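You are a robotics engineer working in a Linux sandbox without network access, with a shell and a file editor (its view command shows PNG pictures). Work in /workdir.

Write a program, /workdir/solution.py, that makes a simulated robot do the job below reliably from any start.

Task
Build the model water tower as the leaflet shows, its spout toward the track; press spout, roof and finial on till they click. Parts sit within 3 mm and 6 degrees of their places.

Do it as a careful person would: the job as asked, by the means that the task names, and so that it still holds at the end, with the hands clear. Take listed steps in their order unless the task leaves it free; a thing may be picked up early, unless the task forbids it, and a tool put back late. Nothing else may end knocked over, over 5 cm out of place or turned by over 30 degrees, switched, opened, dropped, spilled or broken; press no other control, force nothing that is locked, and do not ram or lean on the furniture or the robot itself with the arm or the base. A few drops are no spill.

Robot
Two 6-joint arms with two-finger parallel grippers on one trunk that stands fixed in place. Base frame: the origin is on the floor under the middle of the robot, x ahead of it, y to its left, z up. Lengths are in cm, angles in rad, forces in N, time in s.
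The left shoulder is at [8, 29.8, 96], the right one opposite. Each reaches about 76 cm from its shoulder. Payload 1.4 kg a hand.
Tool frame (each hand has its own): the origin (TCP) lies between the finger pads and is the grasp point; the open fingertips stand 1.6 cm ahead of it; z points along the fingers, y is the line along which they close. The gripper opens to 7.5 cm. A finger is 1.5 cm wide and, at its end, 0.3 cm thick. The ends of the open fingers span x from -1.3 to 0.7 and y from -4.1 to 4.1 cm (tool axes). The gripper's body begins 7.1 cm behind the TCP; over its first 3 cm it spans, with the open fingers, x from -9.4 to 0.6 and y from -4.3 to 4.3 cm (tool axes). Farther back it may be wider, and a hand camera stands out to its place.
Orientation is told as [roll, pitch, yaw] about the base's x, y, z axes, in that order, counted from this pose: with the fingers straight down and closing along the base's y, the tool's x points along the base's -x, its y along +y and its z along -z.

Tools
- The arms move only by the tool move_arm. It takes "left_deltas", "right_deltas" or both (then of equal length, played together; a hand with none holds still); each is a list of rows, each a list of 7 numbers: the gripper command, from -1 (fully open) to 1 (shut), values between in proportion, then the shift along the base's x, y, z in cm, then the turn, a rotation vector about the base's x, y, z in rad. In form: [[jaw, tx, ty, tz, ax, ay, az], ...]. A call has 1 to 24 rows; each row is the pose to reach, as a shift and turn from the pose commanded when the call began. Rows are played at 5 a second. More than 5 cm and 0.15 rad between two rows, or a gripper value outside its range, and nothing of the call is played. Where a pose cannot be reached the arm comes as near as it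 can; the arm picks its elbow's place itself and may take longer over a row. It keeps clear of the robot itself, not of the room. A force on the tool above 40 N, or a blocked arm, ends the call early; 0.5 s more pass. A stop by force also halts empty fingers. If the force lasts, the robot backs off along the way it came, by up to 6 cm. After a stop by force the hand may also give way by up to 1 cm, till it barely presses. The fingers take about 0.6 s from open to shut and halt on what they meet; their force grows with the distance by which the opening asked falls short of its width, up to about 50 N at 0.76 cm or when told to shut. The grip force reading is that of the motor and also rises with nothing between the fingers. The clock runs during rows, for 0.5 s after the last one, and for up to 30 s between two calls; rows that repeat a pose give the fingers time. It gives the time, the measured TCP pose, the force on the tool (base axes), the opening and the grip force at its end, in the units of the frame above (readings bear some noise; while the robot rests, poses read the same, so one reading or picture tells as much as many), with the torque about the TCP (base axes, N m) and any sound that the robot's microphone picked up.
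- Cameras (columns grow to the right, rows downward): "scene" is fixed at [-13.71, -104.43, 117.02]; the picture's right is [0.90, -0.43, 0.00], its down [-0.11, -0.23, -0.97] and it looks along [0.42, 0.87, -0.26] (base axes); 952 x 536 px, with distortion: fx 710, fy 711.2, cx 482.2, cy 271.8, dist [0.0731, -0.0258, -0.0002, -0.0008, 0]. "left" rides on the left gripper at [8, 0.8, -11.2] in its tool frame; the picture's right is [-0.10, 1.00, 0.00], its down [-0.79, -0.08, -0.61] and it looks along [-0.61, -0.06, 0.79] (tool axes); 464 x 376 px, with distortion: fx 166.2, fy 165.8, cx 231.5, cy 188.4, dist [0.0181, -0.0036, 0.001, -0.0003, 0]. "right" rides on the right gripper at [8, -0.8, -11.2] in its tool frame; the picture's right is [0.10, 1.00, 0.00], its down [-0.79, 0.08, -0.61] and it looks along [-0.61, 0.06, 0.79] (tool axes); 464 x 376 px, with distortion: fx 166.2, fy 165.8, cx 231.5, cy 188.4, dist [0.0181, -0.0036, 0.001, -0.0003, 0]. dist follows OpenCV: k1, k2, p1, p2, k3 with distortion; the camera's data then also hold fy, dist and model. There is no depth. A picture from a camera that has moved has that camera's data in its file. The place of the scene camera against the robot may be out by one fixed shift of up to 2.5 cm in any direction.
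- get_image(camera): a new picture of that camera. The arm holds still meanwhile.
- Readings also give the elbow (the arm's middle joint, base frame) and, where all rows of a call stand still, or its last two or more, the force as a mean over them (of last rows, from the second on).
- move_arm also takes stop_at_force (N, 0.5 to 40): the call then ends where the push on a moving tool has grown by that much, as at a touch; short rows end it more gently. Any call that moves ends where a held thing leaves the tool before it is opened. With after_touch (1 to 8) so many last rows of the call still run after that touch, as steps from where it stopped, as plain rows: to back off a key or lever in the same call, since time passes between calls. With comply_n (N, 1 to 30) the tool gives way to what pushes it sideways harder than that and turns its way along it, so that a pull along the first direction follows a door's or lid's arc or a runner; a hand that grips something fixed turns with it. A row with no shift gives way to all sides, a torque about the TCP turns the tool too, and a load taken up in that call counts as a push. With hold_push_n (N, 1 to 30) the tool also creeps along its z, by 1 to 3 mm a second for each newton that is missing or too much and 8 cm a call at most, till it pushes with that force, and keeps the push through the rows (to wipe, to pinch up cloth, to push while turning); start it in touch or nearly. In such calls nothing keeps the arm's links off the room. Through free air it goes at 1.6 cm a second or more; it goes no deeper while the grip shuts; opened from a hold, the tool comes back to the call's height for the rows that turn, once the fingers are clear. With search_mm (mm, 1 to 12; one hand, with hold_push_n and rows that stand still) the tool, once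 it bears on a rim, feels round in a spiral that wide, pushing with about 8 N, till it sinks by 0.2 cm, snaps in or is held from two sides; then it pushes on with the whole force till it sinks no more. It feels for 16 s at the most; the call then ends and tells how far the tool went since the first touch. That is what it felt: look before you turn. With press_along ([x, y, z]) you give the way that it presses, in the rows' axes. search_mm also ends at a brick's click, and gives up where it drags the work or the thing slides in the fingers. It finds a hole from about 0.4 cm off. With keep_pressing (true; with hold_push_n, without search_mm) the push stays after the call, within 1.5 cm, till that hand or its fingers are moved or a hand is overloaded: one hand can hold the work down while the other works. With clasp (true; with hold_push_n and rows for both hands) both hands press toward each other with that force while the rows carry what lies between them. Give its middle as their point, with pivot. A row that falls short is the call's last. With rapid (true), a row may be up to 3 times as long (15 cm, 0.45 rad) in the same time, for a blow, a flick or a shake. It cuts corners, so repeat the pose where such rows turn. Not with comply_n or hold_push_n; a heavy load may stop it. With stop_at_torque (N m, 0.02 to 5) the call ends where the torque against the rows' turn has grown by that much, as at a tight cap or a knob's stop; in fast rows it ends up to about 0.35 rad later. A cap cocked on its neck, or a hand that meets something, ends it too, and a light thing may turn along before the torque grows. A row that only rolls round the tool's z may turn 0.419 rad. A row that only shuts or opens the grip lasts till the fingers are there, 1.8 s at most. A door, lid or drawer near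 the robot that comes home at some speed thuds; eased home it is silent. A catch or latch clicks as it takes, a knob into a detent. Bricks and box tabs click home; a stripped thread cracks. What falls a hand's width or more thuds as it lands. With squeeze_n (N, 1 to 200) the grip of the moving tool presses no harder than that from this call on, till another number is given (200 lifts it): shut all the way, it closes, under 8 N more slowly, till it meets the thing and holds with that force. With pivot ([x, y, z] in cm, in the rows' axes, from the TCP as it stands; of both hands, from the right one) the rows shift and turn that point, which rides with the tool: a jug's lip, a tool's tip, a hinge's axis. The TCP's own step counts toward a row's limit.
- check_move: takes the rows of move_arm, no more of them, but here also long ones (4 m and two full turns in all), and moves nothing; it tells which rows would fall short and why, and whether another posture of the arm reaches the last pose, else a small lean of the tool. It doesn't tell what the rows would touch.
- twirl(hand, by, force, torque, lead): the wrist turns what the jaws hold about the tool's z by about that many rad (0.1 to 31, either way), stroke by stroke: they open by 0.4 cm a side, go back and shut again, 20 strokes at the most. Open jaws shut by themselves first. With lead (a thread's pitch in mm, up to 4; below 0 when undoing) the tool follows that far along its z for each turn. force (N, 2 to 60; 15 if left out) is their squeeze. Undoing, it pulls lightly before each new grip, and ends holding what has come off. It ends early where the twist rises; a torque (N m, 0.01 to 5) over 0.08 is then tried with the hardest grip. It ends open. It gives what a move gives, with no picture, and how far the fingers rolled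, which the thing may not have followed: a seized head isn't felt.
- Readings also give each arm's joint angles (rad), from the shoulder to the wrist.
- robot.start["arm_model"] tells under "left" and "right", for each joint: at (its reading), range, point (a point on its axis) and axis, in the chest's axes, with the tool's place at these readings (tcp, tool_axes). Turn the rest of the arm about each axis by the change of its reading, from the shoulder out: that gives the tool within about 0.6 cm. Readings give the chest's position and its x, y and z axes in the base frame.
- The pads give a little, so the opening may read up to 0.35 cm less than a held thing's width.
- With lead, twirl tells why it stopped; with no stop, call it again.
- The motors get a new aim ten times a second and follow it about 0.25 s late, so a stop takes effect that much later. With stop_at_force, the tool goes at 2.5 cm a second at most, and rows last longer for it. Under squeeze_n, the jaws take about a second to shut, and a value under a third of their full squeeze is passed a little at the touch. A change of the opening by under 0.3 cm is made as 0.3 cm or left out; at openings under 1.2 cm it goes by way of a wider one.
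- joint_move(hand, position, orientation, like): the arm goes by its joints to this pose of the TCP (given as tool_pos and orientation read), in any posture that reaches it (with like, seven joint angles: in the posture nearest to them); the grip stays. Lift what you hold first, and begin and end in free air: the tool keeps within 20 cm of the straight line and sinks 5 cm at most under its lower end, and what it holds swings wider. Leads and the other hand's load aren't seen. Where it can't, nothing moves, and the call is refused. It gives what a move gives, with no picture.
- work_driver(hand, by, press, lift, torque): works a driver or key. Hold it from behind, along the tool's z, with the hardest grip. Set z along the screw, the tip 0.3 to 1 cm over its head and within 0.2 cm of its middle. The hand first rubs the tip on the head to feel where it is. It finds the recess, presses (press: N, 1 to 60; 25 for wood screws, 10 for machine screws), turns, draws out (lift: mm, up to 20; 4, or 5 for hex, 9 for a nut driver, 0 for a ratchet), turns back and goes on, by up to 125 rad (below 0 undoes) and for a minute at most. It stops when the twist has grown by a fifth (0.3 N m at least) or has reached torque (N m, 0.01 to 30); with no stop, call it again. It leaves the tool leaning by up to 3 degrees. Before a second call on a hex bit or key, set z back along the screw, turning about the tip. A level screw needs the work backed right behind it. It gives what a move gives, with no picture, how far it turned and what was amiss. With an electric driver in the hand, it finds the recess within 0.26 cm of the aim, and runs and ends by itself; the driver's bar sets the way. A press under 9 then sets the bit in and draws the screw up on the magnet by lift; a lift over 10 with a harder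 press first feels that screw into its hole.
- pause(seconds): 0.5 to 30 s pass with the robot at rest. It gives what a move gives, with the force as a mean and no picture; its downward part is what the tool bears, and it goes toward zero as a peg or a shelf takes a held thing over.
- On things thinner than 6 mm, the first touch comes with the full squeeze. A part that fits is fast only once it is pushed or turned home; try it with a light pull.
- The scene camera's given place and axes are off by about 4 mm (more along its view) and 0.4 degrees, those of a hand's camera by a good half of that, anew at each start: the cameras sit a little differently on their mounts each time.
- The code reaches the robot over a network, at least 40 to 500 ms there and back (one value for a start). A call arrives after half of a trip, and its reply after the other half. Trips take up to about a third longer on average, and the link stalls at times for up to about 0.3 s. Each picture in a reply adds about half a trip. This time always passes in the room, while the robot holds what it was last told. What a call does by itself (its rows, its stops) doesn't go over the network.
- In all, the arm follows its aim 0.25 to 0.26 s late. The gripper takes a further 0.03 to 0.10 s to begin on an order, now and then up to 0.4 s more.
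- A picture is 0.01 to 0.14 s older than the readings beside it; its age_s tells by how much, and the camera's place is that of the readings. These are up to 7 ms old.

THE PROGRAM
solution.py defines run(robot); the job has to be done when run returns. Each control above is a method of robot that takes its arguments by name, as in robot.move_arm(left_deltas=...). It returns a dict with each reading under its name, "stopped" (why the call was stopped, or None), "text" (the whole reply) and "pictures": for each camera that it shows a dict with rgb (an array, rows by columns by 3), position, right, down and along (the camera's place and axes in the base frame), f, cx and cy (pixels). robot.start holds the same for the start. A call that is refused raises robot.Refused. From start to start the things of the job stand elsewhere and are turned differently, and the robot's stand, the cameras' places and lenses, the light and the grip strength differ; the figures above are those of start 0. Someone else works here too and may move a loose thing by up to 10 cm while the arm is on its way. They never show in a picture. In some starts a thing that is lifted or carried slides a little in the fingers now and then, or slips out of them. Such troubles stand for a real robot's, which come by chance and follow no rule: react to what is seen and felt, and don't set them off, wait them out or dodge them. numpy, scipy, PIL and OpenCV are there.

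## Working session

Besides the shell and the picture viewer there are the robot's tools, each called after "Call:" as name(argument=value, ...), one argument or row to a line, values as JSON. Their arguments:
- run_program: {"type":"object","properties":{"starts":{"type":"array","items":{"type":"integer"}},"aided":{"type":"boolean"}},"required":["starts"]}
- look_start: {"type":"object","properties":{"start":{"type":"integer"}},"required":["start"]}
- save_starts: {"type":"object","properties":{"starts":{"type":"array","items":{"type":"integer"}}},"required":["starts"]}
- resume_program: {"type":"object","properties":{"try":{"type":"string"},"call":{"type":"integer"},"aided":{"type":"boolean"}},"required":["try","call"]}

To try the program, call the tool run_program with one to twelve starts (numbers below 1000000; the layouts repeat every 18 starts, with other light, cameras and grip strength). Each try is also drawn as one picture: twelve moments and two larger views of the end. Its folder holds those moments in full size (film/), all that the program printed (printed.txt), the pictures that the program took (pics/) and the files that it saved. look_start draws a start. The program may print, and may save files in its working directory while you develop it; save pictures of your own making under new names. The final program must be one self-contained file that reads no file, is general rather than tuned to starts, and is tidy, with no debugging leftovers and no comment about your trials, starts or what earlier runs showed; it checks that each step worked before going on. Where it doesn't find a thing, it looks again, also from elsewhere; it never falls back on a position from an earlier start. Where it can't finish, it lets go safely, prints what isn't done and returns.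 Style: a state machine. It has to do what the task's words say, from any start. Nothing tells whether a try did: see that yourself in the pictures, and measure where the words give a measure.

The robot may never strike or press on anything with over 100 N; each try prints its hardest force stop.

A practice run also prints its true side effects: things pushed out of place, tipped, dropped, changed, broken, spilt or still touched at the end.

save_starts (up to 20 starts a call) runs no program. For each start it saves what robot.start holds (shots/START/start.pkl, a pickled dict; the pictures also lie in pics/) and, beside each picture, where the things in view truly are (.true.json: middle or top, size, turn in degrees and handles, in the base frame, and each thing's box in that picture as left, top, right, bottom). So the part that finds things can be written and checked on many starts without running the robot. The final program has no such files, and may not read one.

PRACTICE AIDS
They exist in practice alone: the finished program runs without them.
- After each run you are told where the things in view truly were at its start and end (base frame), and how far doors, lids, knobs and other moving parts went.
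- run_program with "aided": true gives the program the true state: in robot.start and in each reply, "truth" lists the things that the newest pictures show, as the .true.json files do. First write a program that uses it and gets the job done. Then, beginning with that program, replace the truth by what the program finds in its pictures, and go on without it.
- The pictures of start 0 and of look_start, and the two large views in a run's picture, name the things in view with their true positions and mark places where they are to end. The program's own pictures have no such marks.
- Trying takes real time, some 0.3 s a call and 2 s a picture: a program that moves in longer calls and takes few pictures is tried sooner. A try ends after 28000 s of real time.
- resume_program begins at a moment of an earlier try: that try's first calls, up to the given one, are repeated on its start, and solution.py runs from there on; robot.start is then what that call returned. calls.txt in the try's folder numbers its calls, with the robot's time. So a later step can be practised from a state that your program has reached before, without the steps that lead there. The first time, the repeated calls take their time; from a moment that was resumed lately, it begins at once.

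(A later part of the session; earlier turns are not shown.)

```bash
cd /workdir; cat src/e_world.py
```

```text
from d_parts import *
from contextlib import contextmanager


class Trouble(Exception):
    """A step did not go as planned; the state machine decides what comes next."""


class Outdated(Trouble):
    """Things lie a little otherwise than the plan assumed."""


class Missing(Trouble):
    """A body is not where it was."""

    def __init__(self, body):
        super().__init__("the %s is not where it was" % body.name)
        self.body = body


# ----------------------------------------------------------------------------
# An arm: its readings, its commands, and where it truly is
# ----------------------------------------------------------------------------
OFFSETS, BASE, PLAY, MOUNT = (slice(i, i + 6) for i in range(0, 24, 6))
JOINT_PLAY = np.array([0.0022, 0.0015, 0.0015, 0.002, 0.003, 0.003])


class Arm:
    """The readings come from the motors. error holds the estimate of what lies between them and the truth:
    joint offsets, a nudge of the arm's foot, the joints' play since the last move, and a nudge of the camera."""

    def __init__(self, robot, name, first):
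        start = robot.start
        self.robot, self.name, self.slot = robot, name, np.arange(first, first + 24)
        self.side = 1 if name == "left" else -1
        chest = pose(np.array(start["chest axes"]).T, start["chest position"])
        self.kin = Kinematics(start["arm_model"][name], chest)
        self.foot = pose(None, self.kin.points[0])
        self.error = np.zeros(24)
        self.load, self.load_width, self.opening = None, 0.0, OPEN
        self.sent = pose(from_rpy(start[name + "_orientation"]), start[name + "_tool_pos"])
        self.mount = inv(self.sent) @ View(start["pictures"][name]).T
        self.take(start)

    def take(self, reply):
        reading = {key[len(self.name) + 1:]: value for key, value in reply.items() if key.startswith(self.name)}
        self.width, self.force = reading["grip_width"], np.array(reading["force"])
        self.q = np.array(reading["joint angles"])[REAL_JOINTS]
        self.reads(pose(from_rpy(reading["orientation"]), reading["tool_pos"]))

    def reads(self, T):
        q = self.kin.inverse(T)
        self.read, self.q = T, self.q if np.isnan(q).any() else q
        self.refresh()

    def refresh(self):
        self.base = nudged(self.foot, self.error[BASE]) @ inv(self.foot)
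        self.tool = self.chain(self.q + self.error[PLAY])[2]
        self.camera = self.tool @ nudged(self.mount, self.error[MOUNT])

    def chain(self, q):
        """The true places of the joints' points and axes and of the tool when the joints read q."""
        points, axes, T = self.kin.chain(q + self.error[OFFSETS])
        return apply(self.base, points), axes @ self.base[:3, :3].T, self.base @ T

    def joints(self, T, slack=0.0):
        """What the joints must read for the tool to be truly at T; None where that leaves less slack."""
        q = self.kin.inverse(inv(self.base) @ T) - self.error[OFFSETS]
        return q if self.kin.slack(q) >= slack else None

    def slack(self, T):
        return self.kin.slack(self.kin.inverse(inv(self.base) @ T) - self.error[OFFSETS])

    def rates(self, point):
        """How the errors nudge a frame at point that rides on the tool."""
        points, axes, _ = self.chain(self.q)
        joints = np.vstack([np.cross(axes, point - points).T, axes.T])
        return np.hstack([joints, carry(point - self.foot[:3, 3]), joints, np.zeros((6, 6))])

    def play(self, poses, **options):
        """Sends poses (as the motors should read them) as rows; gives the last reply."""
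        jaw = float(np.clip(1 - 2 * self.opening / OPEN, -1, 1))
        for i in range(0, len(poses), 24):
            rows = [[jaw] + gap(self.sent, T).tolist() for T in poses[i:i + 24]]
            reply = self.robot.move_arm(**{self.name + "_deltas": rows}, **options)
            self.take(reply)
            self.sent = poses[i:i + 24][-1]
            if reply["stopped"] or "hold_push_n" in options:
                self.sent = self.read
                break
        return reply

    def photograph(self):
        picture = self.robot.get_image(camera=self.name)["pictures"][self.name]
        view = View(picture)
        self.reads(view.T @ inv(self.mount))
        view.arm, view.T = self, self.camera
        return view


# ----------------------------------------------------------------------------
# The world: one Kalman filter over both arms' errors and all bodies' poses
# ----------------------------------------------------------------------------
SLID = spread([0.3, 0.3, 0.01], [0.001, 0.001, 0.04])
BUMPED = spread([0.5, 0.5, 0.2], [0.08, 0.08, 0.12])
SLIPPED = spread([0.3, 0.08, 0.3], [0.03, 0.15, 0.03])
ROCKED = spread(0.08, 0.03)


class Body:
    """One thing. T is its pose in the room, or in the tool's frame while an arm holds it; None until it is found.
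    base is the body that it is plugged into, and with which it moves."""

    def __init__(self, part, first):
        self.part, self.shape, self.name = part, part.shape, part.name
        self.slot = np.arange(first, first + 6)
        self.T, self.holder, self.base = None, None, None

    @property
    def pose(self):
        return self.holder.tool @ self.T if self.holder else self.T

    @property
    def centre(self):
        return apply(self.pose, self.shape.centre)

    @property
    def leeway(self):
        """How it may have moved, if it is not seen where it was."""
        return SLIPPED if self.holder else ROCKED if self.base else BUMPED if self.part.pinches else SLID


class World:
    def __init__(self, robot):
        self.rng = np.random.default_rng(0)
        self.arms = [Arm(robot, "left", 0), Arm(robot, "right", 24)]
        kit = [FOOTING, TRESTLE_RACK, TANK_RACK, LEAFLET, CASING, BENT, BENT, PLATFORM, SPOUT, TANK, ROOF, FINIAL,
               LADDER]
        self.bodies = [Body(part, 48 + 6 * i) for i, part in enumerate(kit)]
        self.footing, self.trestle_rack, self.tank_rack, self.leaflet = self.bodies[:4]
        self.cov = np.zeros((48 + 6 * len(kit),) * 2)
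        for arm in self.arms:
            sigma = np.r_[0.015, 0.015, 0.02, 0.05, 0.04, 0.04, [1.2] * 3, [0.003] * 3, JOINT_PLAY,
                          [0.22] * 3, [0.003] * 3]
            self.cov[arm.slot, arm.slot] = sigma ** 2
            self.correct(self.tool_rates(arm, arm.tool[:3, 3]), np.diag([2.5] * 3 + [0] * 3), np.zeros(6))

    def other(self, arm):
        return self.arms[arm is self.arms[0]]

    def known(self, but=()):
        return [body for body in self.bodies if body.T is not None and body not in but]

    # -- the filter
    def tool_rates(self, arm, point):
        H = np.zeros((6, len(self.cov)))
        H[:, arm.slot] = arm.rates(point)
        return H

    def camera_rates(self, arm, point):
        H = self.tool_rates(arm, point)
        H[:, arm.slot[MOUNT]] = carry(point - arm.camera[:3, 3]) @ turned(arm.tool[:3, :3])
        return H

    def body_rates(self, body, point):
        H = self.tool_rates(body.holder, point) if body.holder else np.zeros((6, len(self.cov)))
        H[:, body.slot] = carry(point - body.pose[:3, 3]) @ turned(body.holder.tool[:3, :3] if body.holder else np.eye(3))
        return H

    def correct(self, H, info, pull):
        """Takes in evidence whose cost is 0.5 z' info z - pull' z, where z is H times the state's correction."""
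        PH = self.cov @ H.T
        gain = PH @ np.linalg.inv(np.eye(6) + info @ H @ PH)
        change = gain @ pull
        self.cov -= gain @ info @ PH.T
        self.cov = (self.cov + self.cov.T) / 2
        for arm in self.arms:
            arm.error += change[arm.slot]
            arm.refresh()
        for body in self.known():
            body.T = nudged(body.T, change[body.slot])

    def snapshot(self):
        return self.cov.copy(), [arm.error.copy() for arm in self.arms], [(body.T, body.base) for body in self.bodies]

    def restore(self, snapshot):
        self.cov = snapshot[0].copy()
        for arm, error in zip(self.arms, snapshot[1]):
            arm.error = error.copy()
            arm.refresh()
        for body, state in zip(self.bodies, snapshot[2]):
            body.T, body.base = state

    def rewrite(self, slot, H, noise):
        """The errors in slot become H times the state, plus noise."""
        rows = H @ self.cov
        corner = rows @ H.T + noise
        self.cov[slot, :], self.cov[:, slot] = rows, rows.T
        self.cov[np.ix_(slot, slot)] = corner

    def moved(self, arm, strain=1.0):
        """After a move the joints sit anew in their play, which a load on the tool widens."""
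        arm.error[PLAY] = 0
        arm.refresh()
        self.rewrite(arm.slot[PLAY], np.zeros((6, len(self.cov))), np.diag(JOINT_PLAY * strain) ** 2)
        self.cov[arm.slot[OFFSETS], arm.slot[OFFSETS]] += 0.0003 ** 2

    def stack(self, body):
        """The body with all that is plugged into it."""
        return [body] + [rider for other in self.known() if other.base is body for rider in self.stack(other)]

    def loosen(self, body, cov):
        """The body's stack may have moved by a nudge with this spread (about its middle, in its parent's axes)."""
        about = apply(body.T, body.shape.centre)
        G = np.zeros((len(self.cov), 6))
        for rider in self.stack(body):
            G[rider.slot] = carry(rider.T[:3, 3] - about)
            if rider.part.round:
                G[rider.slot[3:]] -= np.outer(rider.T[:3, 2], rider.T[:3, 2]) @ G[rider.slot[3:]]
        self.cov += G @ cov @ G.T

    def put(self, body, T, cov, holder=None):
        """Starts the body's estimate afresh."""
        if body.holder:
            body.holder.load = None
        body.T, body.holder, body.base = T, holder, None
        if holder:
            holder.load, holder.load_width = body, holder.width
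        self.rewrite(body.slot, np.zeros((6, len(self.cov))), 0)
        self.loosen(body, cov)

    def let_go(self, body):
        self.rewrite(body.slot, self.body_rates(body, body.pose[:3, 3]), 0)
        body.T, body.holder.load, body.holder = body.pose, None, None

    def tie(self, body, base, T, cov):
        """Takes in that the body lies at the pose T within the spread cov, as seen from base (None: the room)."""
        point = body.pose[:3, 3]
        H = self.body_rates(body, point) - (self.body_rates(base, point) if base else 0)
        info = np.linalg.inv(cov)
        self.correct(H, info, info @ gap(body.pose, T))

    def reframe(self, body, change):
        """Moves the body's frame by a change that leaves its shape where it is."""
        H = np.zeros((6, len(self.cov)))
        H[:, body.slot] = carry((body.T @ change - body.T)[:3, 3])
        self.rewrite(body.slot, H, 0)
        body.T = body.T @ change

    # -- pictures
    def hands(self, viewer):
        """The grippers as things that hide others: shape, pose, and how much to allow around them."""
        return [(hand_shape(round(arm.width, 1), arm is not viewer), arm.tool, 0.12 if arm is viewer else 0.3)
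                for arm in self.arms]

    def photograph(self, arm):
        view = arm.photograph()
        view.postures = [(each.q, each.width) for each in self.arms]
        return view

    @contextmanager
    def recalling(self, view):
        """For a while, reckons with the arms as they stood when the view was taken."""
        def assume(postures):
            for arm, (q, width) in zip(self.arms, postures):
                if norm(q - arm.q) > 0.002:
                    arm.q, arm.width = q, width
                    self.moved(arm)

        present = [(arm.q, arm.width) for arm in self.arms]
        assume(view.postures)
        view.T = view.arm.camera
        yield
        assume(present)

    def scene(self, but=()):
        return [(body.shape, body.pose) for body in self.known(but)]

    def absorb(self, view, H, fit, prior):
        """Takes in a fit, less sharp than it claims: edges are found with a bias, which tells most in depth,
        and the filter is only nearly linear while the joints' offsets are still in doubt."""
        points = apply(fit.T, fit.edges.local)
        middle, uv = points.mean(0), view.project(points)
        ray = middle - view.T[:3, 3]
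        pixel, size = norm(ray) / view.focal[0], 2 * math.sqrt(uv.var(0).sum())
        doubt = self.cov.diagonal()[view.arm.slot[OFFSETS]].sum()
        floor = spread(0.09 * pixel, 0.25 / size) + spread(2 * doubt * norm(ray), 2 * doubt)
        floor[:3, :3] += np.outer(ray, ray) * (0.3 / size) ** 2
        A = carry(fit.T[:3, 3] - middle)
        soften = np.linalg.inv(np.eye(6) + fit.info @ A @ floor @ A.T)
        self.correct(H, soften @ fit.info, soften @ (fit.pull + fit.info @ gap(prior, fit.T)))

    def measure_fingers(self, view):
        arm = view.arm
        H = self.tool_rates(arm, arm.tool[:3, 3]) - self.camera_rates(arm, arm.tool[:3, 3])
        view.T = arm.camera
        fit = Fit(view, hand_shape(arm.width), arm.tool, H @ self.cov @ H.T, [], [], self.rng)
        if fit.match > 0.7:
            self.absorb(view, H, fit, arm.tool)
        return fit.match > 0.7

    def sighting(self, view, body, point):
        """How the errors nudge the body about point as the view's camera sees it, and that nudge's covariance."""
        view.T = view.arm.camera
        H = self.body_rates(body, point) - self.camera_rates(view.arm, point)
        pixel = norm(body.centre - view.T[:3, 3]) / view.focal[0]
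        return H, H @ self.cov @ H.T + spread(0.25 * pixel, 0.25 * pixel / body.shape.radius)

    def measure(self, view, body, start=None, may_move=True):
        """Fits the body to the view and takes the fit in if it is good; where it is not, tries whether the body
        has moved within its leeway. Gives the fit; its good tells whether it was taken."""
        T = body.pose
        H, cov = self.sighting(view, body, T[:3, 3])
        surroundings = self.scene([body]), self.hands(view.arm), self.rng
        fit = Fit(view, body.shape, T, cov, *surroundings, start)
        fit.good = fit.count > 8 and fit.match > 0.42 and fit.surprise < 25
        if may_move and fit.count > 8 and (not fit.good or fit.match < 0.6):
            A = carry(T[:3, 3] - body.centre) @ turned(body.holder.tool[:3, :3] if body.holder else np.eye(3))
            wide = Fit(view, body.shape, T, cov + A @ body.leeway @ A.T, *surroundings)
            if wide.count > 10 and wide.match > max(0.5, fit.match + 0.12 * fit.good):
                self.loosen(body, body.leeway)
                fit, wide.good = wide, True
        if fit.good:
            self.absorb(view, H, fit, T)
        return fit

    def look(self, arm, focus=()):
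        """A view by the arm's camera; its fits hold those of the nearest landmarks and of the bodies in focus."""
        view = self.photograph(arm)
        landmarks = [body for body in self.bodies[:3] if body.T is not None]
        landmarks = sorted(landmarks, key=lambda body: norm(body.centre - view.T[:3, 3]))[:2]
        view.fits = {body: self.measure(view, body) for body in dict.fromkeys(landmarks + list(focus))}
        return view


def seen(views, body):
    return any(view.fits[body].good for view in views)


def absent(views, body):
    """Whether the body should be in plain sight in the views, and is not there."""
    count = sum(view.fits[body].count for view in views)
    return count > 10 and not seen(views, body) and sum(v.fits[body].count * v.fits[body].match for v in views) < 0.3 * count
```

```bash
cd /workdir; cat src/f_move.py src/g_grasp.py
```

```text
from e_world import *
from scipy.sparse.csgraph import dijkstra
from scipy.spatial.distance import cdist

# ----------------------------------------------------------------------------
# Keeping clear, and getting from one pose to another
# ----------------------------------------------------------------------------
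ROBOT_PLATE = Shape(9).box((-20, 18.5), 84, (74, 85.5), BLACK, 0).done()
JOINT_SWEEP = np.array([40, 35, 30, 22, 18, 10])
LINK_RADII = np.array([4.4] * 6 + [4.2] * 6 + [3.8, 3.6, 4.1, 3.5])


def link_spheres(points, axes, T, wrist_in_tool):
    """The middles of spheres that cover the upper arm, the forearm and the wrist."""
    shoulder, elbow, pitch = points[1:4]
    crook = elbow + 4.5 * np.cross(unit(pitch - elbow), axes[1])
    wrist = apply(T, wrist_in_tool)
    return np.vstack([np.linspace(shoulder, elbow, 6), np.linspace(crook, pitch, 6), wrist, (wrist + pitch) / 2,
                      wrist - 5.6 * axes[4], (wrist + pitch) / 2 - 4 * axes[4]])


class Room:
    """What one arm has to keep clear of. With partner, that includes the other arm where it now stands."""

    def __init__(self, world, arm, but=(), partner=True):
        other = world.other(arm)
        self.arm, self.wall = arm, world.wall
        self.things = [(ROBOT_PLATE, np.eye(4))] + [(b.shape, b.pose) for b in world.known(but)
                                                    if not b.holder or (partner and b.holder is other)]
        self.spheres = np.zeros((0, 3))
        if partner:
            self.add_arm(other, other.q, other.width)

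    def add_arm(self, other, q, width):
        points, axes, T = other.chain(q)
        self.spheres = np.vstack([self.spheres, link_spheres(points, axes, T, other.kin.wrist_in_tool)])
        self.things.append((hand_shape(round(width, 1), True), T))

    def clearance(self, q, width, load=None):
        """The least distance of the arm at the joint readings q from anything; load is a part and its grip."""
        joints, axes, T = self.arm.chain(q)
        links = link_spheres(joints, axes, T, self.arm.kin.wrist_in_tool)
        local, radii = HAND_POINTS + np.outer(HAND_SIDES * width / 2, Y), HAND_RADII
        if load:
            local = np.vstack([local, apply(load[1], load[0].skin[::2])])
            radii = np.pad(radii, (0, len(local) - len(radii)), constant_values=0.1)
        hand = apply(T, local)
        points, radii = np.vstack([hand, links[3:]]), np.r_[radii, LINK_RADII[3:]]
        least = min((points[:, 2] - radii).min() - TABLE_Z, self.wall - (points[:, 1] + radii).max())
        low, high = points.min(0) - 7, points.max(0) + 7
        for shape, place in self.things:
            middle = apply(place, shape.centre)
            if (middle + shape.radius > low).all() and (middle - shape.radius < high).all():
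                least = min(least, (shape.distance(place, points) - radii).min())
        least = min(least, (cdist(hand[::3], links[:10]) - LINK_RADII[:10]).min() + 1)
        if len(self.spheres):
            apart = cdist(points, self.spheres).reshape(len(points), -1, len(LINK_RADII)) - LINK_RADII
            least = min(least, (apart.min((1, 2)) - radii).min() - 0.5)
        return float(least)

    def path(self, start, goal, width, load, rng):
        """Joint readings from start to goal, between which straight runs of the joints keep clear; else None."""
        arm, weight = self.arm, JOINT_SWEEP
        ends = np.array([start, goal])
        room = np.array([self.clearance(q, width, load) for q in ends])
        checked = {}

        def free(q):
            key = tuple(q.round(3))
            if key not in checked:
                away = np.linalg.norm((ends - q) * weight, axis=1)
                need = min(2.2, (np.minimum(0.6 * room, room - 0.1) + 0.12 * away).min())
                checked[key] = self.clearance(q, width, load) >= need
            return checked[key]

        def open_way(a, b):
            n = math.ceil(norm((b - a) * weight) / 1.5) + 1
            return all(free(q) for q in np.linspace(a, b, n + 1)[1:-1][rng.permutation(n - 1)])

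        nodes, shut = [start, goal], set()
        tools = [arm.chain(q)[2] for q in ends]
        for effort in (0, 30, 150):
            vias = [shifted(T, up * Z - back * T[:3, 2]) for T in tools
                    for up, back in ((4, 0), (0, 4), (0, 9), (9, 0), (6, 6), (16, 0), (14, 8))] if not effort else []
            for _ in range(effort):
                T = arm.chain(start + (goal - start) * rng.uniform(-0.1, 1.1, 6))[2]
                vias.append(nudged(T, rng.normal(size=6) * [6, 6, 6, 0.3, 0.3, 0.4] + [-4, 0, 10, 0, 0, 0]))
            nodes += [q for q in (arm.joints(T, 0.03) for T in vias) if q is not None and free(q)]
            cost = cdist(nodes * weight, nodes * weight) + 6
            for _ in range(200):
                for i, j in shut:
                    cost[i, j] = cost[j, i] = 0
                before = dijkstra(cost, indices=0, return_predecessors=True)[1]
                if before[1] < 0:
                    break
                route = [1]
                while route[0]:
                    route.insert(0, before[route[0]])
                blocked = next(((i, j) for i, j in zip(route, route[1:]) if not open_way(nodes[i], nodes[j])), None)
                if blocked is None:
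                    return [nodes[i] for i in route]
                shut.add(blocked)


def eased(at_share, fastest=4.0):
    """Poses along at_share(0..1), slow at both ends and with no step too long for a row."""
    n = 1
    while True:
        s = np.arange(n + 1) / n
        poses = [at_share(share) for share in 0.3 * s + 0.7 * s * s * (3 - 2 * s)]
        steps = np.array([gap(a, b) for a, b in zip(poses, poses[1:])])
        over = max(np.linalg.norm(steps[:, :3], axis=1).max() / fastest, np.linalg.norm(steps[:, 3:], axis=1).max() / 0.135)
        if over <= 1:
            return poses[1:]
        n = max(n + 1, int(n * over * 0.9))


class Mover(World):
    """The world with the moves that go through free air."""

    def __init__(self, robot):
        super().__init__(robot)
        self.wall, self.snaps = max(47.0, self.arms[0].tool[1, 3] + 8), 0

    def send(self, arm, poses, **options):
        reply = arm.play(poses, **options)
        self.moved(arm)
        self.snaps += "snap" in reply["text"]
        if arm.load and (arm.width < arm.load_width - 0.4 or arm.width < 0.04):
            body = arm.load
            self.let_go(body)
            raise Missing(body)
        if reply["stopped"]:
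            raise Trouble("the %s arm was stopped: %s" % (arm.name, reply["stopped"]))

    def command(self, arm, T):
        """The pose that the motors should read for the tool to be truly at T."""
        q = arm.joints(T, -0.02)
        if q is None:
            raise Trouble("the %s arm cannot reach there" % arm.name)
        return arm.kin.forward(q)

    def straight(self, arm, T, fastest=1.0):
        start, goal = arm.sent, self.command(arm, T)
        self.send(arm, eased(lambda s: between(start, goal, s), fastest))

    def set_jaws(self, arm, opening, **options):
        arm.opening = min(opening, OPEN)
        self.send(arm, [arm.sent] * 3, **options)

    def load_of(self, arm):
        return (arm.load.part, arm.load.T) if arm.load else None

    def travel(self, arm, T, opening=None):
        """Takes the tool to T along a clear way; the other arm steps aside if it must."""
        goal, load, other = arm.joints(T, -0.02), self.load_of(arm), self.other(arm)
        if goal is None:
            raise Trouble("the %s arm cannot reach there" % arm.name)
        width = max(arm.width, opening or 0)
        for last in (False, True):
            room = Room(self, arm)
            hemmed = room.clearance(goal, width, load) < min(1.0, Room(self, arm, partner=False).clearance(goal, width, load) - 0.01)
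            route = None if hemmed and not last else room.path(arm.q, goal, width, load, self.rng)
            if route is not None or last or other.load:
                break
            self.park(other)
        if route is None:
            raise Trouble("no clear way for the %s arm" % arm.name)
        for a, b in zip(route, route[1:]):
            if b is route[-1] and opening is not None:
                arm.opening = min(opening, OPEN)
            self.send(arm, eased(lambda s: arm.kin.forward(a + (b - a) * s), 3.0 if load else 4.0))
        miss = gap(arm.read, arm.sent)
        if norm(miss[:3]) > 1.5 or norm(miss[3:]) > 0.06:
            arm.sent = arm.read
            raise Trouble("the %s arm fell short" % arm.name)

    def park(self, arm):
        T = pose(HAND_DOWN, [29, 31 * arm.side, 100])
        if norm(gap(arm.tool, T)) > 2:
            self.travel(arm, T)

    # -- looking from the side
    def sight_lines(self, eye, bodies, point, hands):
        """The share of each body's edges near point that eye can see."""
        shares = []
        for body in bodies:
            points = apply(body.pose, body.shape.points)
            near = np.linalg.norm(points - point, axis=1)
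            points = points[near < np.sort(near)[len(near) // 2] + 0.5]
            points = points[::len(points) // 40 + 1]
            rays, reach = unit(points - eye), np.linalg.norm(points - eye, axis=1)
            shown = body.shape.cast(body.pose, eye, rays)[0] > reach - 0.15
            free = shown.copy()
            for shape, T in self.scene([body]) + hands:
                free &= shape.cast(T, eye, rays, 0.1)[0] > reach - 0.3
            shares.append(free.sum() / max(shown.sum(), 1))
        return shares

    def viewpoint(self, room, bodies, point, across, rises, blockers=()):
        """A tool pose, clear in the room, from which its arm's camera sees the bodies near point:
        from one of these rises above the level, and from a direction unlike those across."""
        arm, options = room.arm, []
        mount = inv(nudged(arm.mount, arm.error[MOUNT]))
        for azimuth in np.arange(0, 2 * np.pi, np.pi / 10):
            for rise in rises:
                ray = rot(Z * azimuth) @ rot(Y * rise) @ X
                novel = min([math.sin(min(angle(ray, other), 1.2)) for other in across] or [1])
                turns = [rot(ray * roll) @ turn_onto([0, -0.42, 1], ray) for roll in np.arange(8) * np.pi / 4]
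                for reach in (16, 20, 25, 32):
                    tools = np.array([pose(R, point - ray * reach) @ mount for R in turns])
                    far = np.linalg.norm((arm.kin.inverse(tools) - arm.q) * JOINT_SWEEP, axis=1)
                    order = [i for i in np.argsort(far) if arm.slack(tools[i]) > 0.06]
                    if order:
                        merit = novel / reach * (1 - 0.2 * rise) * math.exp(-0.002 * far[order[0]])
                        options.append((merit, point - ray * reach, tools[order]))
        best, best_score, tried = None, 0.0, 0
        for merit, eye, tools in sorted(options, key=lambda option: -option[0]):
            if merit <= best_score or tried > 60:
                break
            T = next((T for T in tools if room.clearance(arm.joints(T), OPEN) > 2.0), None)
            if T is not None:
                shares = self.sight_lines(eye, bodies, point, [(hand_shape(OPEN), T)] + list(blockers))
                score, tried = merit * (0.05 + np.prod(shares) ** (1 / len(bodies))) / 1.05, tried + 1
                if score > best_score:
                    best, best_score = T, score
        return best

    def close_view(self, bodies, point, views, rises=(0.75, 1.05), focus=()):
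        """A view of the bodies near point by the nearest free hand, from another side than the views."""
        across = [point - view.T[:3, 3] for view in views]
        for arm in sorted(self.arms, key=lambda arm: norm(point - arm.foot[:3, 3])):
            other = self.other(arm)
            T = None if arm.load else self.viewpoint(Room(self, arm, partner=bool(other.load)), bodies, point, across,
                                                     rises, [(hand_shape(round(other.width, 1), True), other.tool)])
            if T is not None:
                self.travel(arm, T, OPEN)
                return self.look(arm, focus)
        raise Trouble("no hand can get a close look at the %s" % bodies[-1].name)

    def overview(self, shaken):
        """Views of the whole table from above; with shaken, from somewhat other places."""
        views = []
        for arm, (outer, inner) in zip(self.arms, ((32, 10), (-30, -8))):
            self.park(self.other(arm))
            for x, y, lean in ((35, outer, 0), (47, outer, 0.35), (47, inner, 0.35), (35, inner, 0)):
                yaw = 0.6 * math.atan2(y - arm.foot[1, 3], x - arm.foot[0, 3])
                T = pose(rot(Z * yaw) @ rot(-Y * lean) @ HAND_DOWN, [x, y, 90])
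                T = nudged(T, shaken * self.rng.uniform([-5, -7, 0, -0.2, -0.1, -0.5], [1, 7, 3, 0.2, 0.1, 0.5]))
                room, load = Room(self, arm), self.load_of(arm)
                for place in (shifted(T, up * Z) for up in (0, 3, 6, 9, 12)):
                    q = arm.joints(place, 0.03)
                    if q is not None and room.clearance(q, OPEN, load) > 2.5:
                        self.travel(arm, place, None if load else OPEN)
                        views.append(self.photograph(arm))
                        break
        return views
from f_move import *
from scipy import ndimage

# ----------------------------------------------------------------------------
# Which hand takes a part how, and where it must be set down on the way to change the grip
# ----------------------------------------------------------------------------
STAND_OFF = 3.5
LIFT = 2.5 * Z
HAND_CORNERS = hand_shape(3.0, True).vertices


@lru_cache(maxsize=None)
def grips_of(part):
    """All ways to hold a part: the tool's pose in the part's frame, the width there, and a cost."""
    found = []
    for point, axis, width, cost in part.pinches:
        mirrored = len(part.twins) > 1 and not point[0] and not axis[2]
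        for closing in [axis] if mirrored else [axis, -axis]:
            for lean in np.radians([0] if part.round and axis[2] else np.arange(-180, 180, 6)):
                fingers = rot(closing * lean) @ (X if axis[2] else -Z)
                for depth, extra in ((0.6, 0.0), (1.2, 0.6), (1.45, 4.0 if part.round else 1.8)):
                    T = pose(tool_axes(closing, fingers), point - depth * fingers)
                    if hand_shape(width + 0.3).distance(T, part.skin).min() > 0.04:
                        found.append((T, width, cost + extra))
    return found


def press_grips(part):
    """The ways to bear down on a fitted part. The spout stands on the platform's overhang, which would tip:
    there one open finger goes on the spout and the other on the far side of the deck."""
    if part is not SPOUT:
        return [(T, width, cost + 6 * (1 + T[2, 2])) for T, width, cost in grips_of(part) if T[2, 2] < -0.6]
    top, deck, found = np.array([0, 0, 3.0]), np.array([0, 6.3, -0.15]), []
    for closing in (unit(top - deck), unit(deck - top)):
        for lean in np.radians(np.arange(-36, 37, 6)):
            fingers = rot(closing * lean) @ np.cross(unit(deck - top), X)
            T = pose(tool_axes(closing, fingers), (top + deck) / 2 + 0.6 * Z - 1.5 * fingers)
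            found.append((T, norm(top - deck) - 0.26, 3 * lean ** 2))
    return found


class Ground:
    """The height of the table, with the things of a scene on it, between two corners."""

    def __init__(self, scene, low, high):
        self.low, grid = np.array(low), np.mgrid[low[0]:high[0]:0.5, low[1]:high[1]:0.5].transpose(1, 2, 0)
        self.points = np.dstack([grid, np.full(grid.shape[:2], TABLE_Z)])
        eye = self.points.mean((0, 1)) + 5000 * Z
        rays = unit(self.points.reshape(-1, 3) - eye)
        for shape, T in scene:
            top = eye[2] + rays[:, 2] * shape.cast(T, eye, rays)[0]
            self.points[..., 2] = np.maximum(self.points[..., 2], top.reshape(grid.shape[:2]))

    def lift(self, part, poses):
        """How far the part must be raised from each pose to lie on the ground."""
        points = part.skin[::len(part.skin) // 60 + 1] @ poses[:, :3, :3].transpose(0, 2, 1) + poses[:, None, :3, 3]
        under = lookup(self.points[..., 2].T, (points[..., :2] - self.low) / 0.5, cv2.INTER_NEAREST)
        return np.percentile(under - points[..., 2], 97, axis=1)


class Spot:
    """A pose T at which a part is taken or left; entry is the shift by which it comes and goes.

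    cost[arm, grip, twin] starts as a hopeful guess and is made exact, where needed, by verify.
    """

    def __init__(self, plan, T, entry=LIFT, toll=0.0):
        self.plan, self.T, self.entry, self.toll = plan, T, entry, toll
        self.tools = tools = T @ plan.twins[None] @ plan.grips[:, None]
        backed, raised = tools.copy(), tools.copy()
        backed[..., :3, 3] -= STAND_OFF * tools[..., :3, 2]
        raised[..., :3, 3] += entry
        lean = np.arccos(np.clip(-tools[..., 2, 2], -1, 1))
        above = lean < 1.7
        above[above] = (tools[above][:, 2, :3] @ HAND_CORNERS.T).min(-1) + tools[above][:, 2, 3] > TABLE_Z + 0.1
        self.cost = np.full((2,) + lean.shape, np.inf)
        for cost, arm in zip(self.cost, plan.arms):
            slack = arm.slack(np.stack([tools[above], backed[above], raised[above]])).min(0)
            cost[above] = np.where(slack > 0.05, 0.6 * lean[above] ** 2 + 5 * np.maximum(0.28 - slack, 0), np.inf)
            for hold in plan.failed:
                if hold.arm is arm and norm(hold.tool[:3, 3] - T[:3, 3]) < 15:
                    cost += 4 * np.exp(-((tools - hold.tool) ** 2 * [8, 8, 8, 0.1]).sum((-1, -2)))
        self.openings = {}

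    def verify(self, index):
        """Checks the hand against what stands around, and picks how far it opens there."""
        arm, room, T = self.plan.arms[index[0]], self.plan.rooms[index[0]], self.tools[index[1:]]
        width, best = self.plan.widths[index[1]], (np.inf, None)
        for margin, extra in ((0.85, 0.0), (0.5, 0.5), (0.3, 1.5)):
            opening = min(width + 2 * margin, OPEN)
            clear = room.clearance(arm.joints(T), opening)
            if clear > 0.08 and extra < best[0]:
                further = [(shifted(T, -s * STAND_OFF * T[:3, 2]), opening) for s in (0.5, 1)]
                further.append((shifted(T, self.entry), width))
                clear = min([clear] + [room.clearance(arm.joints(P, -1), w) for P, w in further])
                if clear > 0.08:
                    best = min(best, (extra + 2.5 * max(0.7 - clear, 0), opening))
            if clear < -1 or best[0] <= extra:
                break
        self.cost[index] += best[0]
        self.openings[index] = best[1]


class Hold:
    """One hand's grip on a part at a spot. The part lies there at spot.T @ twin, the tool at that @ grip."""

    def __init__(self, spot, index):
        plan = spot.plan
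        self.spot, self.arm, self.twin = spot, plan.arms[index[0]], plan.twins[index[2]]
        self.grip, self.width = plan.grips[index[1]], plan.widths[index[1]]
        self.tool, self.opening = spot.tools[index[1:]], spot.openings[index]


class Plan:
    """The search for the holds (take, leave, take, leave, ...) that bring a body from where it lies or is held
    to another pose. It shuns those like the failed ones."""

    def __init__(self, world, body, failed, grips):
        self.world, self.body, self.arms, self.failed = world, body, world.arms, failed
        self.rooms = [Room(world, arm, [body], partner=False) for arm in world.arms]
        present = [(inv(body.T), body.holder.width, 0.0)] if body.holder else []
        self.grips, self.widths, self.costs = (np.array(column) for column in zip(*present + grips))
        self.twins = np.array(body.part.twins)
        self.source = Spot(self, body.pose)
        if body.holder:
            index = (world.arms.index(body.holder), 0, 0)
            self.source.cost[:] = np.inf
            self.source.cost[index], self.source.openings[index] = 0.0, None

    def to_seat(self, seat, entry):
        target = Spot(self, seat, entry)
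        holds, cost = self.route([], 1, target)
        if cost > 6:
            stations = self.stations()
            for legs in (2, 3, 4):
                if cost > 5 * legs - 4:
                    holds, cost = min((holds, cost), self.route(stations, legs, target), key=lambda way: way[1])
        self.cost = cost  #DBG
        return holds

    def to_station(self):
        """The holds that bring the body to any free place."""
        start = self.source.cost.min(-1)
        spots = sorted(self.stations(), key=lambda spot: spot.toll + (start + spot.cost.min(-1)).min())
        return next(filter(None, (self.route([], 1, spot)[0] for spot in spots[:40])), None)

    def in_place(self):
        return self.route([], 1, self.source)[0]

    def places(self):
        """Level places on the table or a rack with the most room around them, far apart."""
        racks = [body.centre[1] for body in self.world.bodies[1:3]]
        points = Ground(self.world.scene([self.body]), (20, min(racks) - 14), (70, max(racks) + 14)).points
        grid, height = points[..., :2], points[..., 2]
        offsets = np.hypot(*np.mgrid[-24:25, -24:25]) / 2
        under = offsets < self.body.shape.radius + 0.6
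        level = ndimage.maximum_filter(height, footprint=under) - ndimage.minimum_filter(height, footprint=under) < 0.25
        crowd = ndimage.grey_dilation(height, structure=-0.3 * offsets) - height
        cost = np.where(level & (height < TABLE_Z + 2.3), crowd + 0.06 * np.abs(grid[..., 0] - 38), np.inf)
        cost[(grid[..., 0] < 27) | (grid[..., 0] > 56) | (np.abs(grid[..., 1] - np.mean(racks)) > np.ptp(racks) / 2 + 8)] = np.inf
        cost += 0.025 * np.abs(grid[..., 1]) + 1.0 * (height > TABLE_Z + 1.2)
        found = []
        while len(found) < 4 and cost.min() < np.inf:
            best = np.unravel_index(cost.argmin(), cost.shape)
            found.append(np.append(grid[best], height[best]))
            cost[np.linalg.norm(grid - grid[best], axis=-1) < 11] = np.inf
        return found

    def stations(self):
        part, spots = self.body.part, []
        for place in self.places():
            for rest, margin in part.rests:
                upright = abs(rest[2, 2]) > 0.99
                toll = 3 + 0.25 / margin + (part.round and not upright) * part.shape.radius
                for yaw in np.arange(0, 2 * np.pi / (len(part.twins) if upright else 1) - 0.01, np.pi / 6):
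                    spots.append(Spot(self, at(*place, yaw) @ rest, toll=toll))
        return spots

    def route(self, stations, legs, target):
        """The cheapest holds for so many carries, and their cost."""
        spots = [self.source] + stations + [target]
        best = np.array([spot.cost.min(-1).ravel() for spot in spots])
        tolls, grip_cost = np.array([spot.toll for spot in stations]), np.tile(self.costs, 2)
        regrip_cost = grip_cost.copy()
        if self.body.holder:
            regrip_cost[::len(self.grips)] = np.inf
        for _ in range(2500 if stations or legs == 1 else 0):
            held, trail = best[0] + grip_cost, []
            for _ in range(legs - 1):
                arriving = held + best[1:-1]
                leaving = (arriving.min(1) + tolls)[:, None] + best[1:-1] + regrip_cost
                held = leaving.min(0)
                trail.append((arriving.argmin(1), leaving.argmin(0)))
            node = int((held + best[-1]).argmin())
            total = held[node] + best[-1, node]
            if total == np.inf:
                break
            steps = [(len(spots) - 1, node)]
            for came_by, came_from in trail[::-1]:
                station = came_from[node]
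                steps += [(station + 1, node), (station + 1, came_by[station])]
                node = came_by[station]
            holds = []
            for i, node in [(0, node)] + steps[::-1]:
                index = divmod(int(node), len(self.grips))
                index += (int(spots[i].cost[index].argmin()),)
                if index not in spots[i].openings:
                    spots[i].verify(index)
                    best[i, node] = spots[i].cost[index[:2]].min()
                    break
                holds.append(Hold(spots[i], index))
            else:
                return holds, total
        return None, np.inf
```

```bash
cd /workdir; cat src/h_find.py
```

```text
from g_grasp import *
from scipy.spatial.transform import Rotation

# ----------------------------------------------------------------------------
# Finding things: colours propose poses, edges confirm them
# ----------------------------------------------------------------------------
TONES = np.array([[1 / 3, 1, -0.5], [1 / 3, 0, 1], [1 / 3, -1, -0.5]], np.float32)
HOMES = {BENT: [at(-4.5, 5, 0.8), at(-4.5, -5, 0.8)], LADDER: [at(5.5, 5, 0.8)]}


def tones(rgb):
    """Lightness, warmth and greenness, on scales that light and exposure only shift."""
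    return np.log(np.asarray(rgb, np.float32) + 8) @ TONES


def misfit(seen, expected, shade, cast=0.035):
    """From 0 to 1: how unlike the tones seen are those expected, allowing that much for shade and colour cast."""
    off, cast = seen - expected, cast + 0.1 * np.abs(expected[..., 1])
    d = (off[..., 0] / shade) ** 2 + (off[..., 1] / cast) ** 2 + (2 * off[..., 2] / cast) ** 2
    return d / (d + 4)


def local_median(image, window):
    """The median of an image of tones, about zero, over so many pixels each way."""
    coded = np.clip(image[::2, ::2] * [80, 160, 320] + 128.5, 0, 255).astype(np.uint8)
    median = (cv2.medianBlur(coded, 2 * min(60, int(window / 4) + 1) + 1) - 128.0) / [80, 160, 320]
    return cv2.resize(median.astype(np.float32), image.shape[1::-1])


class Tints:
    """A view's tones, and for each pixel how strange it is beside the known scene and beside its surroundings.
    size (cm) is that of the largest thing that is looked for."""

    def __init__(self, view, scene, hands, size):
        self.view = view
        uv = np.mgrid[0.5:view.size[0]:2, 0.5:view.size[1]:2].T
        rays, ground = view.rays(uv).reshape(-1, 3), view.on_level(uv, TABLE_Z)
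        depth, colour, normal = cast_scene(scene, self.eye, rays)
        for shape, T, grow in hands:
            depth[np.isfinite(shape.cast(T, self.eye, rays, grow + 0.1)[0])] = 0
        self.depth, level = depth.reshape(uv.shape[:2]), tones(TABLE_GREY)
        expected = tones(shaded(np.where(np.isnan(colour), TABLE_GREY, colour), normal)).reshape(ground.shape)
        seen, free = tones(view.smooth), self.depth > 0
        small = cv2.resize(seen, free.shape[::-1], interpolation=cv2.INTER_AREA)
        table = (small - expected)[free & (np.abs(ground[..., :2] - [43, 3]) < [23, 38]).all(-1)]
        table = table if len(table) > 300 else (small - expected)[free]
        white = np.median(table[table[:, 1] < np.percentile(table[:, 1], 60)], 0)
        off, window = small - expected - white, 1.2 * size * self.scale
        light = (white + local_median(off * (free & (np.abs(off[..., 1]) < 0.15))[..., None], window)).astype(np.float32)
        self.small = small - light
        self.strange = misfit(self.small, level + local_median((self.small - level) * free[..., None], window), 0.13)
        shade = np.where(np.abs(expected - level).max(-1) < 0.01, np.float32(0.13), np.float32(0.3))
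        for step in ((0, 0), (0, 1), (0, -1), (1, 0), (-1, 0)):
            shifted_scene = np.roll(expected, step, (0, 1)), np.roll(shade, step, (0, 1))
            self.strange = np.minimum(self.strange, misfit(self.small, *shifted_scene))
        self.layers = np.dstack([seen - cv2.resize(light, view.size), cv2.resize(self.strange, view.size)])
        du, dv = view.du / (view.smooth + 20), view.dv / (view.smooth + 20)
        grain = np.dstack([(du * du - dv * dv).sum(2), 2 * (du * dv).sum(2)])
        self.ridges = cv2.GaussianBlur(grain / ((du * du + dv * dv).sum(2, keepdims=True) + 0.004), (0, 0), 1.1)

    @property
    def eye(self):
        return self.view.T[:3, 3]

    @property
    def scale(self):
        """Pixels for a centimetre on the table."""
        return self.view.focal[0] / max(self.eye[2] - TABLE_Z, 12)

    def shows(self, points):
        """The points' pixels, and whether each is in sight."""
        uv = self.view.project(points)
        depth = lookup(self.depth, uv / 2 - 0.25, cv2.INTER_NEAREST)
        return uv, self.view.inside(uv, 0) & (depth > np.linalg.norm(points - self.eye, axis=-1) - 0.3)

    def blobs(self, colour, radius, points):
        """How much each point looks like the middle of a patch of that colour and radius."""
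        gain = self.strange - np.minimum(misfit(self.small, tones(colour), 0.25),
                                         misfit(self.small, tones(np.multiply(colour, 0.5)), 0.3, 0.06))
        gain = np.maximum(gain, -0.1) * (self.depth > 0)
        uv, shown = self.shows(points)
        return lookup(cv2.GaussianBlur(gain.astype(np.float32), (0, 0), 0.25 * radius * self.scale), uv / 2 - 0.25) * shown

    def agreement(self, part, poses):
        """For each pose: how much better the part explains the pixels that it covers, and how many those are."""
        points, normals, colours = part.speckles
        turns = poses[:, :3, :3].transpose(0, 2, 1)
        points, normals = points @ turns + poses[:, None, :3, 3], normals @ turns
        back = self.eye - points
        cover = (normals * back).sum(-1) * self.view.focal.prod() / (back * back).sum(-1) ** 1.5
        which, speckle = np.nonzero(cover > 0)
        uv, shown = self.shows(points[which, speckle])
        cover, layers = cover[which, speckle] * shown, lookup(self.layers, uv)
        facing = unit(normals[which, speckle])
        steep = np.minimum(1 - facing[:, 2], 1)
        gain = layers[:, 3] - misfit(layers[:, :3], tones(shaded(colours[speckle], facing)), 0.22 + 0.15 * steep,
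                                     0.035 + 0.05 * steep)
        return np.array([np.bincount(which, weights, len(poses)) for weights in (gain * cover, cover)])

    def alignment(self, edges, poses):
        """For each pose: how many of the edges run along ridges of the picture."""
        step = len(edges.local) // 70 + 1
        uv = self.view.project(edges.local[::step] @ poses[:, :3, :3].transpose(0, 2, 1) + poses[:, None, :3, 3])
        nu, nv = edges.normals[::step].T
        along = (lookup(self.ridges, uv) * np.column_stack([nu * nu - nv * nv, 2 * nu * nv])).sum(-1)
        return (along * self.view.inside(uv)) @ edges.weights[::step] * step


def agreement(tints, part, poses):
    return np.hstack([sum(tint.agreement(part, poses[i:i + 500]) for tint in tints) for i in range(0, len(poses), 500)])


def refine(tints, part, T, cov, rng, ground=None):
    """The pose near T, within the spread cov about the part's middle, whose colours and outline agree best."""
    root, centre = np.linalg.cholesky(cov + 1e-12 * np.eye(6)), part.shape.centre
    cover, outlines = agreement(tints, part, T[None])[1, 0], []
    for tint in tints:
        edges = Edges(tint.view, part.shape, T)
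        edges.weights *= tint.shows(apply(T, edges.local))[1]
        outlines.append(edges)
    best = np.vstack([np.zeros(6), rng.normal(size=(249, 6)) * rng.uniform(0.4, 1.2, (249, 1))])
    for _ in range(8):
        nudges = best @ root.T
        poses = np.tile(np.eye(4), (len(best), 1, 1))
        poses[:, :3, :3] = Rotation.from_rotvec(nudges[:, 3:]).as_matrix() @ T[:3, :3]
        poses[:, :3, 3] = apply(T, centre) + nudges[:, :3] - poses[:, :3, :3] @ centre
        score = agreement(tints, part, poses)[0] - 0.004 * cover * (best ** 2).sum(1)
        score += 12 * sum(tint.alignment(edges, poses) for tint, edges in zip(tints, outlines))
        if ground:
            score -= 0.4 * cover * np.maximum(ground.lift(part, poses) - 0.1, 0)
        order = np.argsort(-score)[:20]
        elite = best[order]
        scatter = np.linalg.cholesky(0.7 * np.cov(elite.T) + 1e-4 * np.eye(6))
        best = np.vstack([elite, np.repeat(elite[:10], 10, 0) + rng.normal(size=(100, 6)) @ scatter.T])
    return poses[order[0]]


class Finder(Mover):
    def tints(self, views, size, but=()):
        found = []
        for view in views:
            with self.recalling(view):
                found.append(Tints(view, self.scene(but), self.hands(view.arm), size))
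        return found

    def clearest(self, tints, point, count):
        """So many of the views that show the point's surroundings, the nearest first; with no count, all views."""
        around = point + 1.5 * np.vstack([np.eye(3), -np.eye(3)[:2]])
        merits = [(tint.shows(around)[1].mean() / norm(point - tint.eye) ** 2, tint) for tint in tints]
        return [tint for merit, tint in sorted(merits, key=lambda pair: -pair[0])[:count] if merit > 0 or not count]

    def suspects(self, part, tints, ground):
        """For each place where the part's colour shows: the views of it, and likely poses there, the best first."""
        points, normals, colours = part.speckles
        main = (colours == part.shape.colours[0]).all(1)
        areas = np.linalg.norm(normals[main], axis=1)
        anchor, radius = areas @ points[main] / areas.sum(), math.sqrt(areas.sum() / 16)
        rests = [shifted(T, -apply(T, anchor) * [1, 1, 0]) for T, _ in part.rests]
        rises = {round(apply(T, anchor)[2] / 1.5) * 1.5 or 0.8 for T in rests}
        spots = np.array([ground.points + rise * Z for rise in rises])
        heat = sum(tint.blobs(part.shape.colours[0], radius, spots) for tint in tints).max(0)
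        if part.pinches and self.leaflet.T is not None:
            across, behind, _ = apply(inv(self.leaflet.T), ground.points).transpose(2, 0, 1)
            heat[(behind > -1.5) & (np.abs(across) < 22)] = 0
        steps = (0.2 * radius + 0.15) * np.vstack([np.zeros(3), ring(1, 0, 6), ring(2, 0, 12)])
        found, hottest = [], abs(heat.max())
        while len(found) < 6 and heat.max() > 0.25 * hottest:
            peak = ground.points[np.unravel_index(heat.argmax(), heat.shape)]
            heat[np.linalg.norm((ground.points - peak)[..., :2], axis=-1) < 1.5 * radius + 1.5] = 0
            seeing, seeds = self.clearest(tints, peak + Z, 3 if part.pinches else None), []
            for rest in rests if seeing else []:
                yaws = np.arange(0, 2 * np.pi / (len(part.twins) if abs(rest[2, 2]) > 0.99 else 1) - 0.01, np.pi / 10)
                if part.faces_robot:
                    yaws = np.linspace(-0.6, 0.6, 5) - np.pi / 2
                poses = np.array([at(*(peak + step)[:2], 0, yaw) @ rest for yaw in yaws for step in steps])
                poses[:, 2, 3] += ground.lift(part, poses)
                score = agreement(seeing, part, poses)[0].reshape(len(yaws), -1)
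                top = score.max(1) * (1.3 if rest[2, 2] > 0.9 else 1)
                seeds += [(top[i], poses[i * len(steps) + score[i].argmax()])
                          for i in np.flatnonzero((top >= np.roll(top, 1)) & (top >= np.roll(top, -1)))]
            found.append((seeing, [T for _, T in sorted(seeds, key=lambda seed: -seed[0])]))
        return found

    def confirm(self, body, tints):
        """Fits the body to the views in turn. Gives the share of its edges that were found, and a weight of evidence."""
        fits = []
        for tint in tints:
            with self.recalling(tint.view):
                cov = self.sighting(tint.view, body, body.centre)[1]
                vague = math.sqrt(np.trace(cov[:3, :3])) > 0.8
                start = refine([tint], body.part, body.pose, cov, self.rng) if vague else None
                fits.append(self.measure(tint.view, body, start, may_move=False))
        found, count = sum(fit.count * fit.match * (1 if fit.good else 0.6) for fit in fits), sum(fit.count for fit in fits)
        gain, cover = agreement(tints, body.part, body.pose[None])[:, 0]
        self.notes.append((round(found - 0.3 * count + 0.05 * gain), body.name, body.centre, body.T[:3, 2], " ".join("%.2f/%.0f%s" % (f.match, f.count, "" if f.good else "!") for f in fits)))  #DBG
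        return found / (count + 5) * (gain > 0.03 * cover), found - 0.3 * count + 0.05 * gain

    def locate(self, body, views, area):
        """Looks for the body within the area (two corners), and where it is believed to be; tells whether it was found."""
        part, before, best, best_merit, tried = body.part, self.snapshot(), None, 0.0, []
        self.notes = []  #DBG
        tints = self.tints(views, 7 if part.pinches else 22, self.stack(body))
        if body.T is not None:
            match, merit = self.confirm(body, self.clearest(tints, body.centre, 4))
            print("      believed", *self.notes[0])  #DBG
            if match > 0.38 and body.base:
                return True
            if match > 0.38:
                best, best_merit = self.snapshot(), 1.15 * merit
            self.restore(before)
        ground = Ground([(each.shape, each.T) for each in self.bodies[:3] if part.pinches and each.T is not None], *area)
        if part.pinches:
            rough, fine = spread([0.1 * part.shape.radius + 0.1] * 2 + [0.3], 0.1), spread([0.3, 0.3, 0.2], 0.08)
        else:
            rough, fine = spread([0.01 * part.shape.radius ** 2] * 2 + [0.01], [0.001, 0.001, 0.12]), spread([3, 3, 0.02], [0.001, 0.001, 0.1])
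        places = [[0.0, seeing, poses] for seeing, poses in self.suspects(part, tints, ground)]
        for turn in range(10 if part.pinches else 4):
            for place in places:
                merit, seeing, poses = place
                if turn >= len(poses) or (turn >= (2 if part.pinches else 1) and merit < 0.5 * best_merit) or (turn >= 4 and merit <= 0):
                    continue
                T = refine(seeing, part, poses[turn], rough, self.rng, ground)
                if any(part.alike(T, other) for other in tried):
                    continue
                tried.append(T)
                self.put(body, T, fine)
                match, merit = self.confirm(body, seeing)
                merit *= 1.15 if T[2, 2] > 0.9 else 1
                place[0] = max(place[0], merit)
                if match > 0.38 and merit > best_merit:
                    best, best_merit = self.snapshot(), merit
                self.restore(before)
        [print("      found" if best else "      NOT found", *note) for note in sorted(self.notes, key=lambda n: -n[0])[:2 * bool(part.pinches)]]  #DBG
        self.restore(best or before)
        return bool(best)

    def plug(self, body, base, T, cov):
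        """Starts the body's estimate afresh, as plugged into base at the pose T."""
        self.put(body, T, spread(0, 0))
        self.rewrite(body.slot, self.body_rates(base, T[:3, 3]), 0)
        self.loosen(body, cov)
        body.base = base

    def rest(self, body):
        """Takes in that the body rests on level ground, where that agrees with what was seen of it."""
        part, T, middle = body.part, body.T, body.centre
        ups = np.array([T[:3, :3] @ twin[:3, :3] @ rest[2, :3] for rest, _ in part.rests for twin in part.twins])
        R = turn_onto(ups[ups[:, 2].argmax()], Z) @ T[:3, :3]
        flat = pose(R, middle - R @ part.shape.centre)
        lowest, reach = apply(flat, part.shape.vertices)[:, 2].min(), part.shape.radius
        levels = Ground([(each.shape, each.T) for each in self.bodies[:3] if each.T is not None],
                        middle[:2] - reach, middle[:2] + reach).points[..., 2].ravel()
        flat[2, 3] += levels[np.abs(levels - lowest).argmin()] - lowest
        noise = spread([50, 50, 0.04], [0.015, 0.015, 5])
        noise[3:, 3:] += part.round * np.outer(T[:3, 2], T[:3, 2])
        A, H, off = carry(T[:3, 3] - middle), self.body_rates(body, T[:3, 3]), gap(T, flat)
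        noise = A @ noise @ A.T
        print("      rest", body.name, carry(middle - T[:3, 3]) @ off, off @ np.linalg.solve(H @ self.cov @ H.T + noise, off))  #DBG
        if off @ np.linalg.solve(H @ self.cov @ H.T + noise, off) < 12:
            self.tie(body, None, flat, noise)

    def siding(self, view, casing):
        """The casing has fine lines all over its sides but for a plain band at its foot.
        Gives the view's evidence that it is believed the right way up (above zero) or upside down."""
        evidence = 0.0
        with self.recalling(view):
            eye, length = view.T[:3, 3], casing.shape.high[2]
            along, across = np.mgrid[0.3:0.86:0.05, -0.7:0.71:0.07]
            for face in (casing.pose @ twin for twin in casing.part.twins):
                energies, areas = [], []
                for z in (along, length - along):
                    points = apply(face, np.dstack([np.ones_like(z), across, z]))
                    rays, reach = unit(points - eye).reshape(-1, 3), np.linalg.norm(points - eye, axis=-1).ravel()
                    shown = view.inside(view.project(points)).ravel() & (rays @ face[:3, 0] < -0.45)
                    for shape, T, *_ in self.scene([casing]) + self.hands(view.arm):
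                        shown &= shape.cast(T, eye, rays, 0.15)[0] > reach - 0.4
                    below, on, above = (lookup(view.rgb, view.project(points + step * face[:3, 2]), cv2.INTER_CUBIC).sum(-1)
                                        for step in (-0.13, 0, 0.13))
                    dark = ndimage.gaussian_filter1d((below + above) / (2 * on + 1) - 1, 1.5, axis=1).ravel()
                    energies.append(np.mean(np.minimum(dark[shown] ** 2, 0.02)) if shown.mean() > 0.6 else np.nan)
                    areas.append(cv2.contourArea(view.project(points[[0, 0, -1, -1], [0, -1, -1, 0]]).astype(np.float32)))
                if np.isfinite(energies).all():
                    print("      siding", np.sqrt(energies), np.round(areas))  #DBG
                    evidence += (energies[1] - energies[0]) / sum(energies) * min(areas) / 100
        return evidence
```

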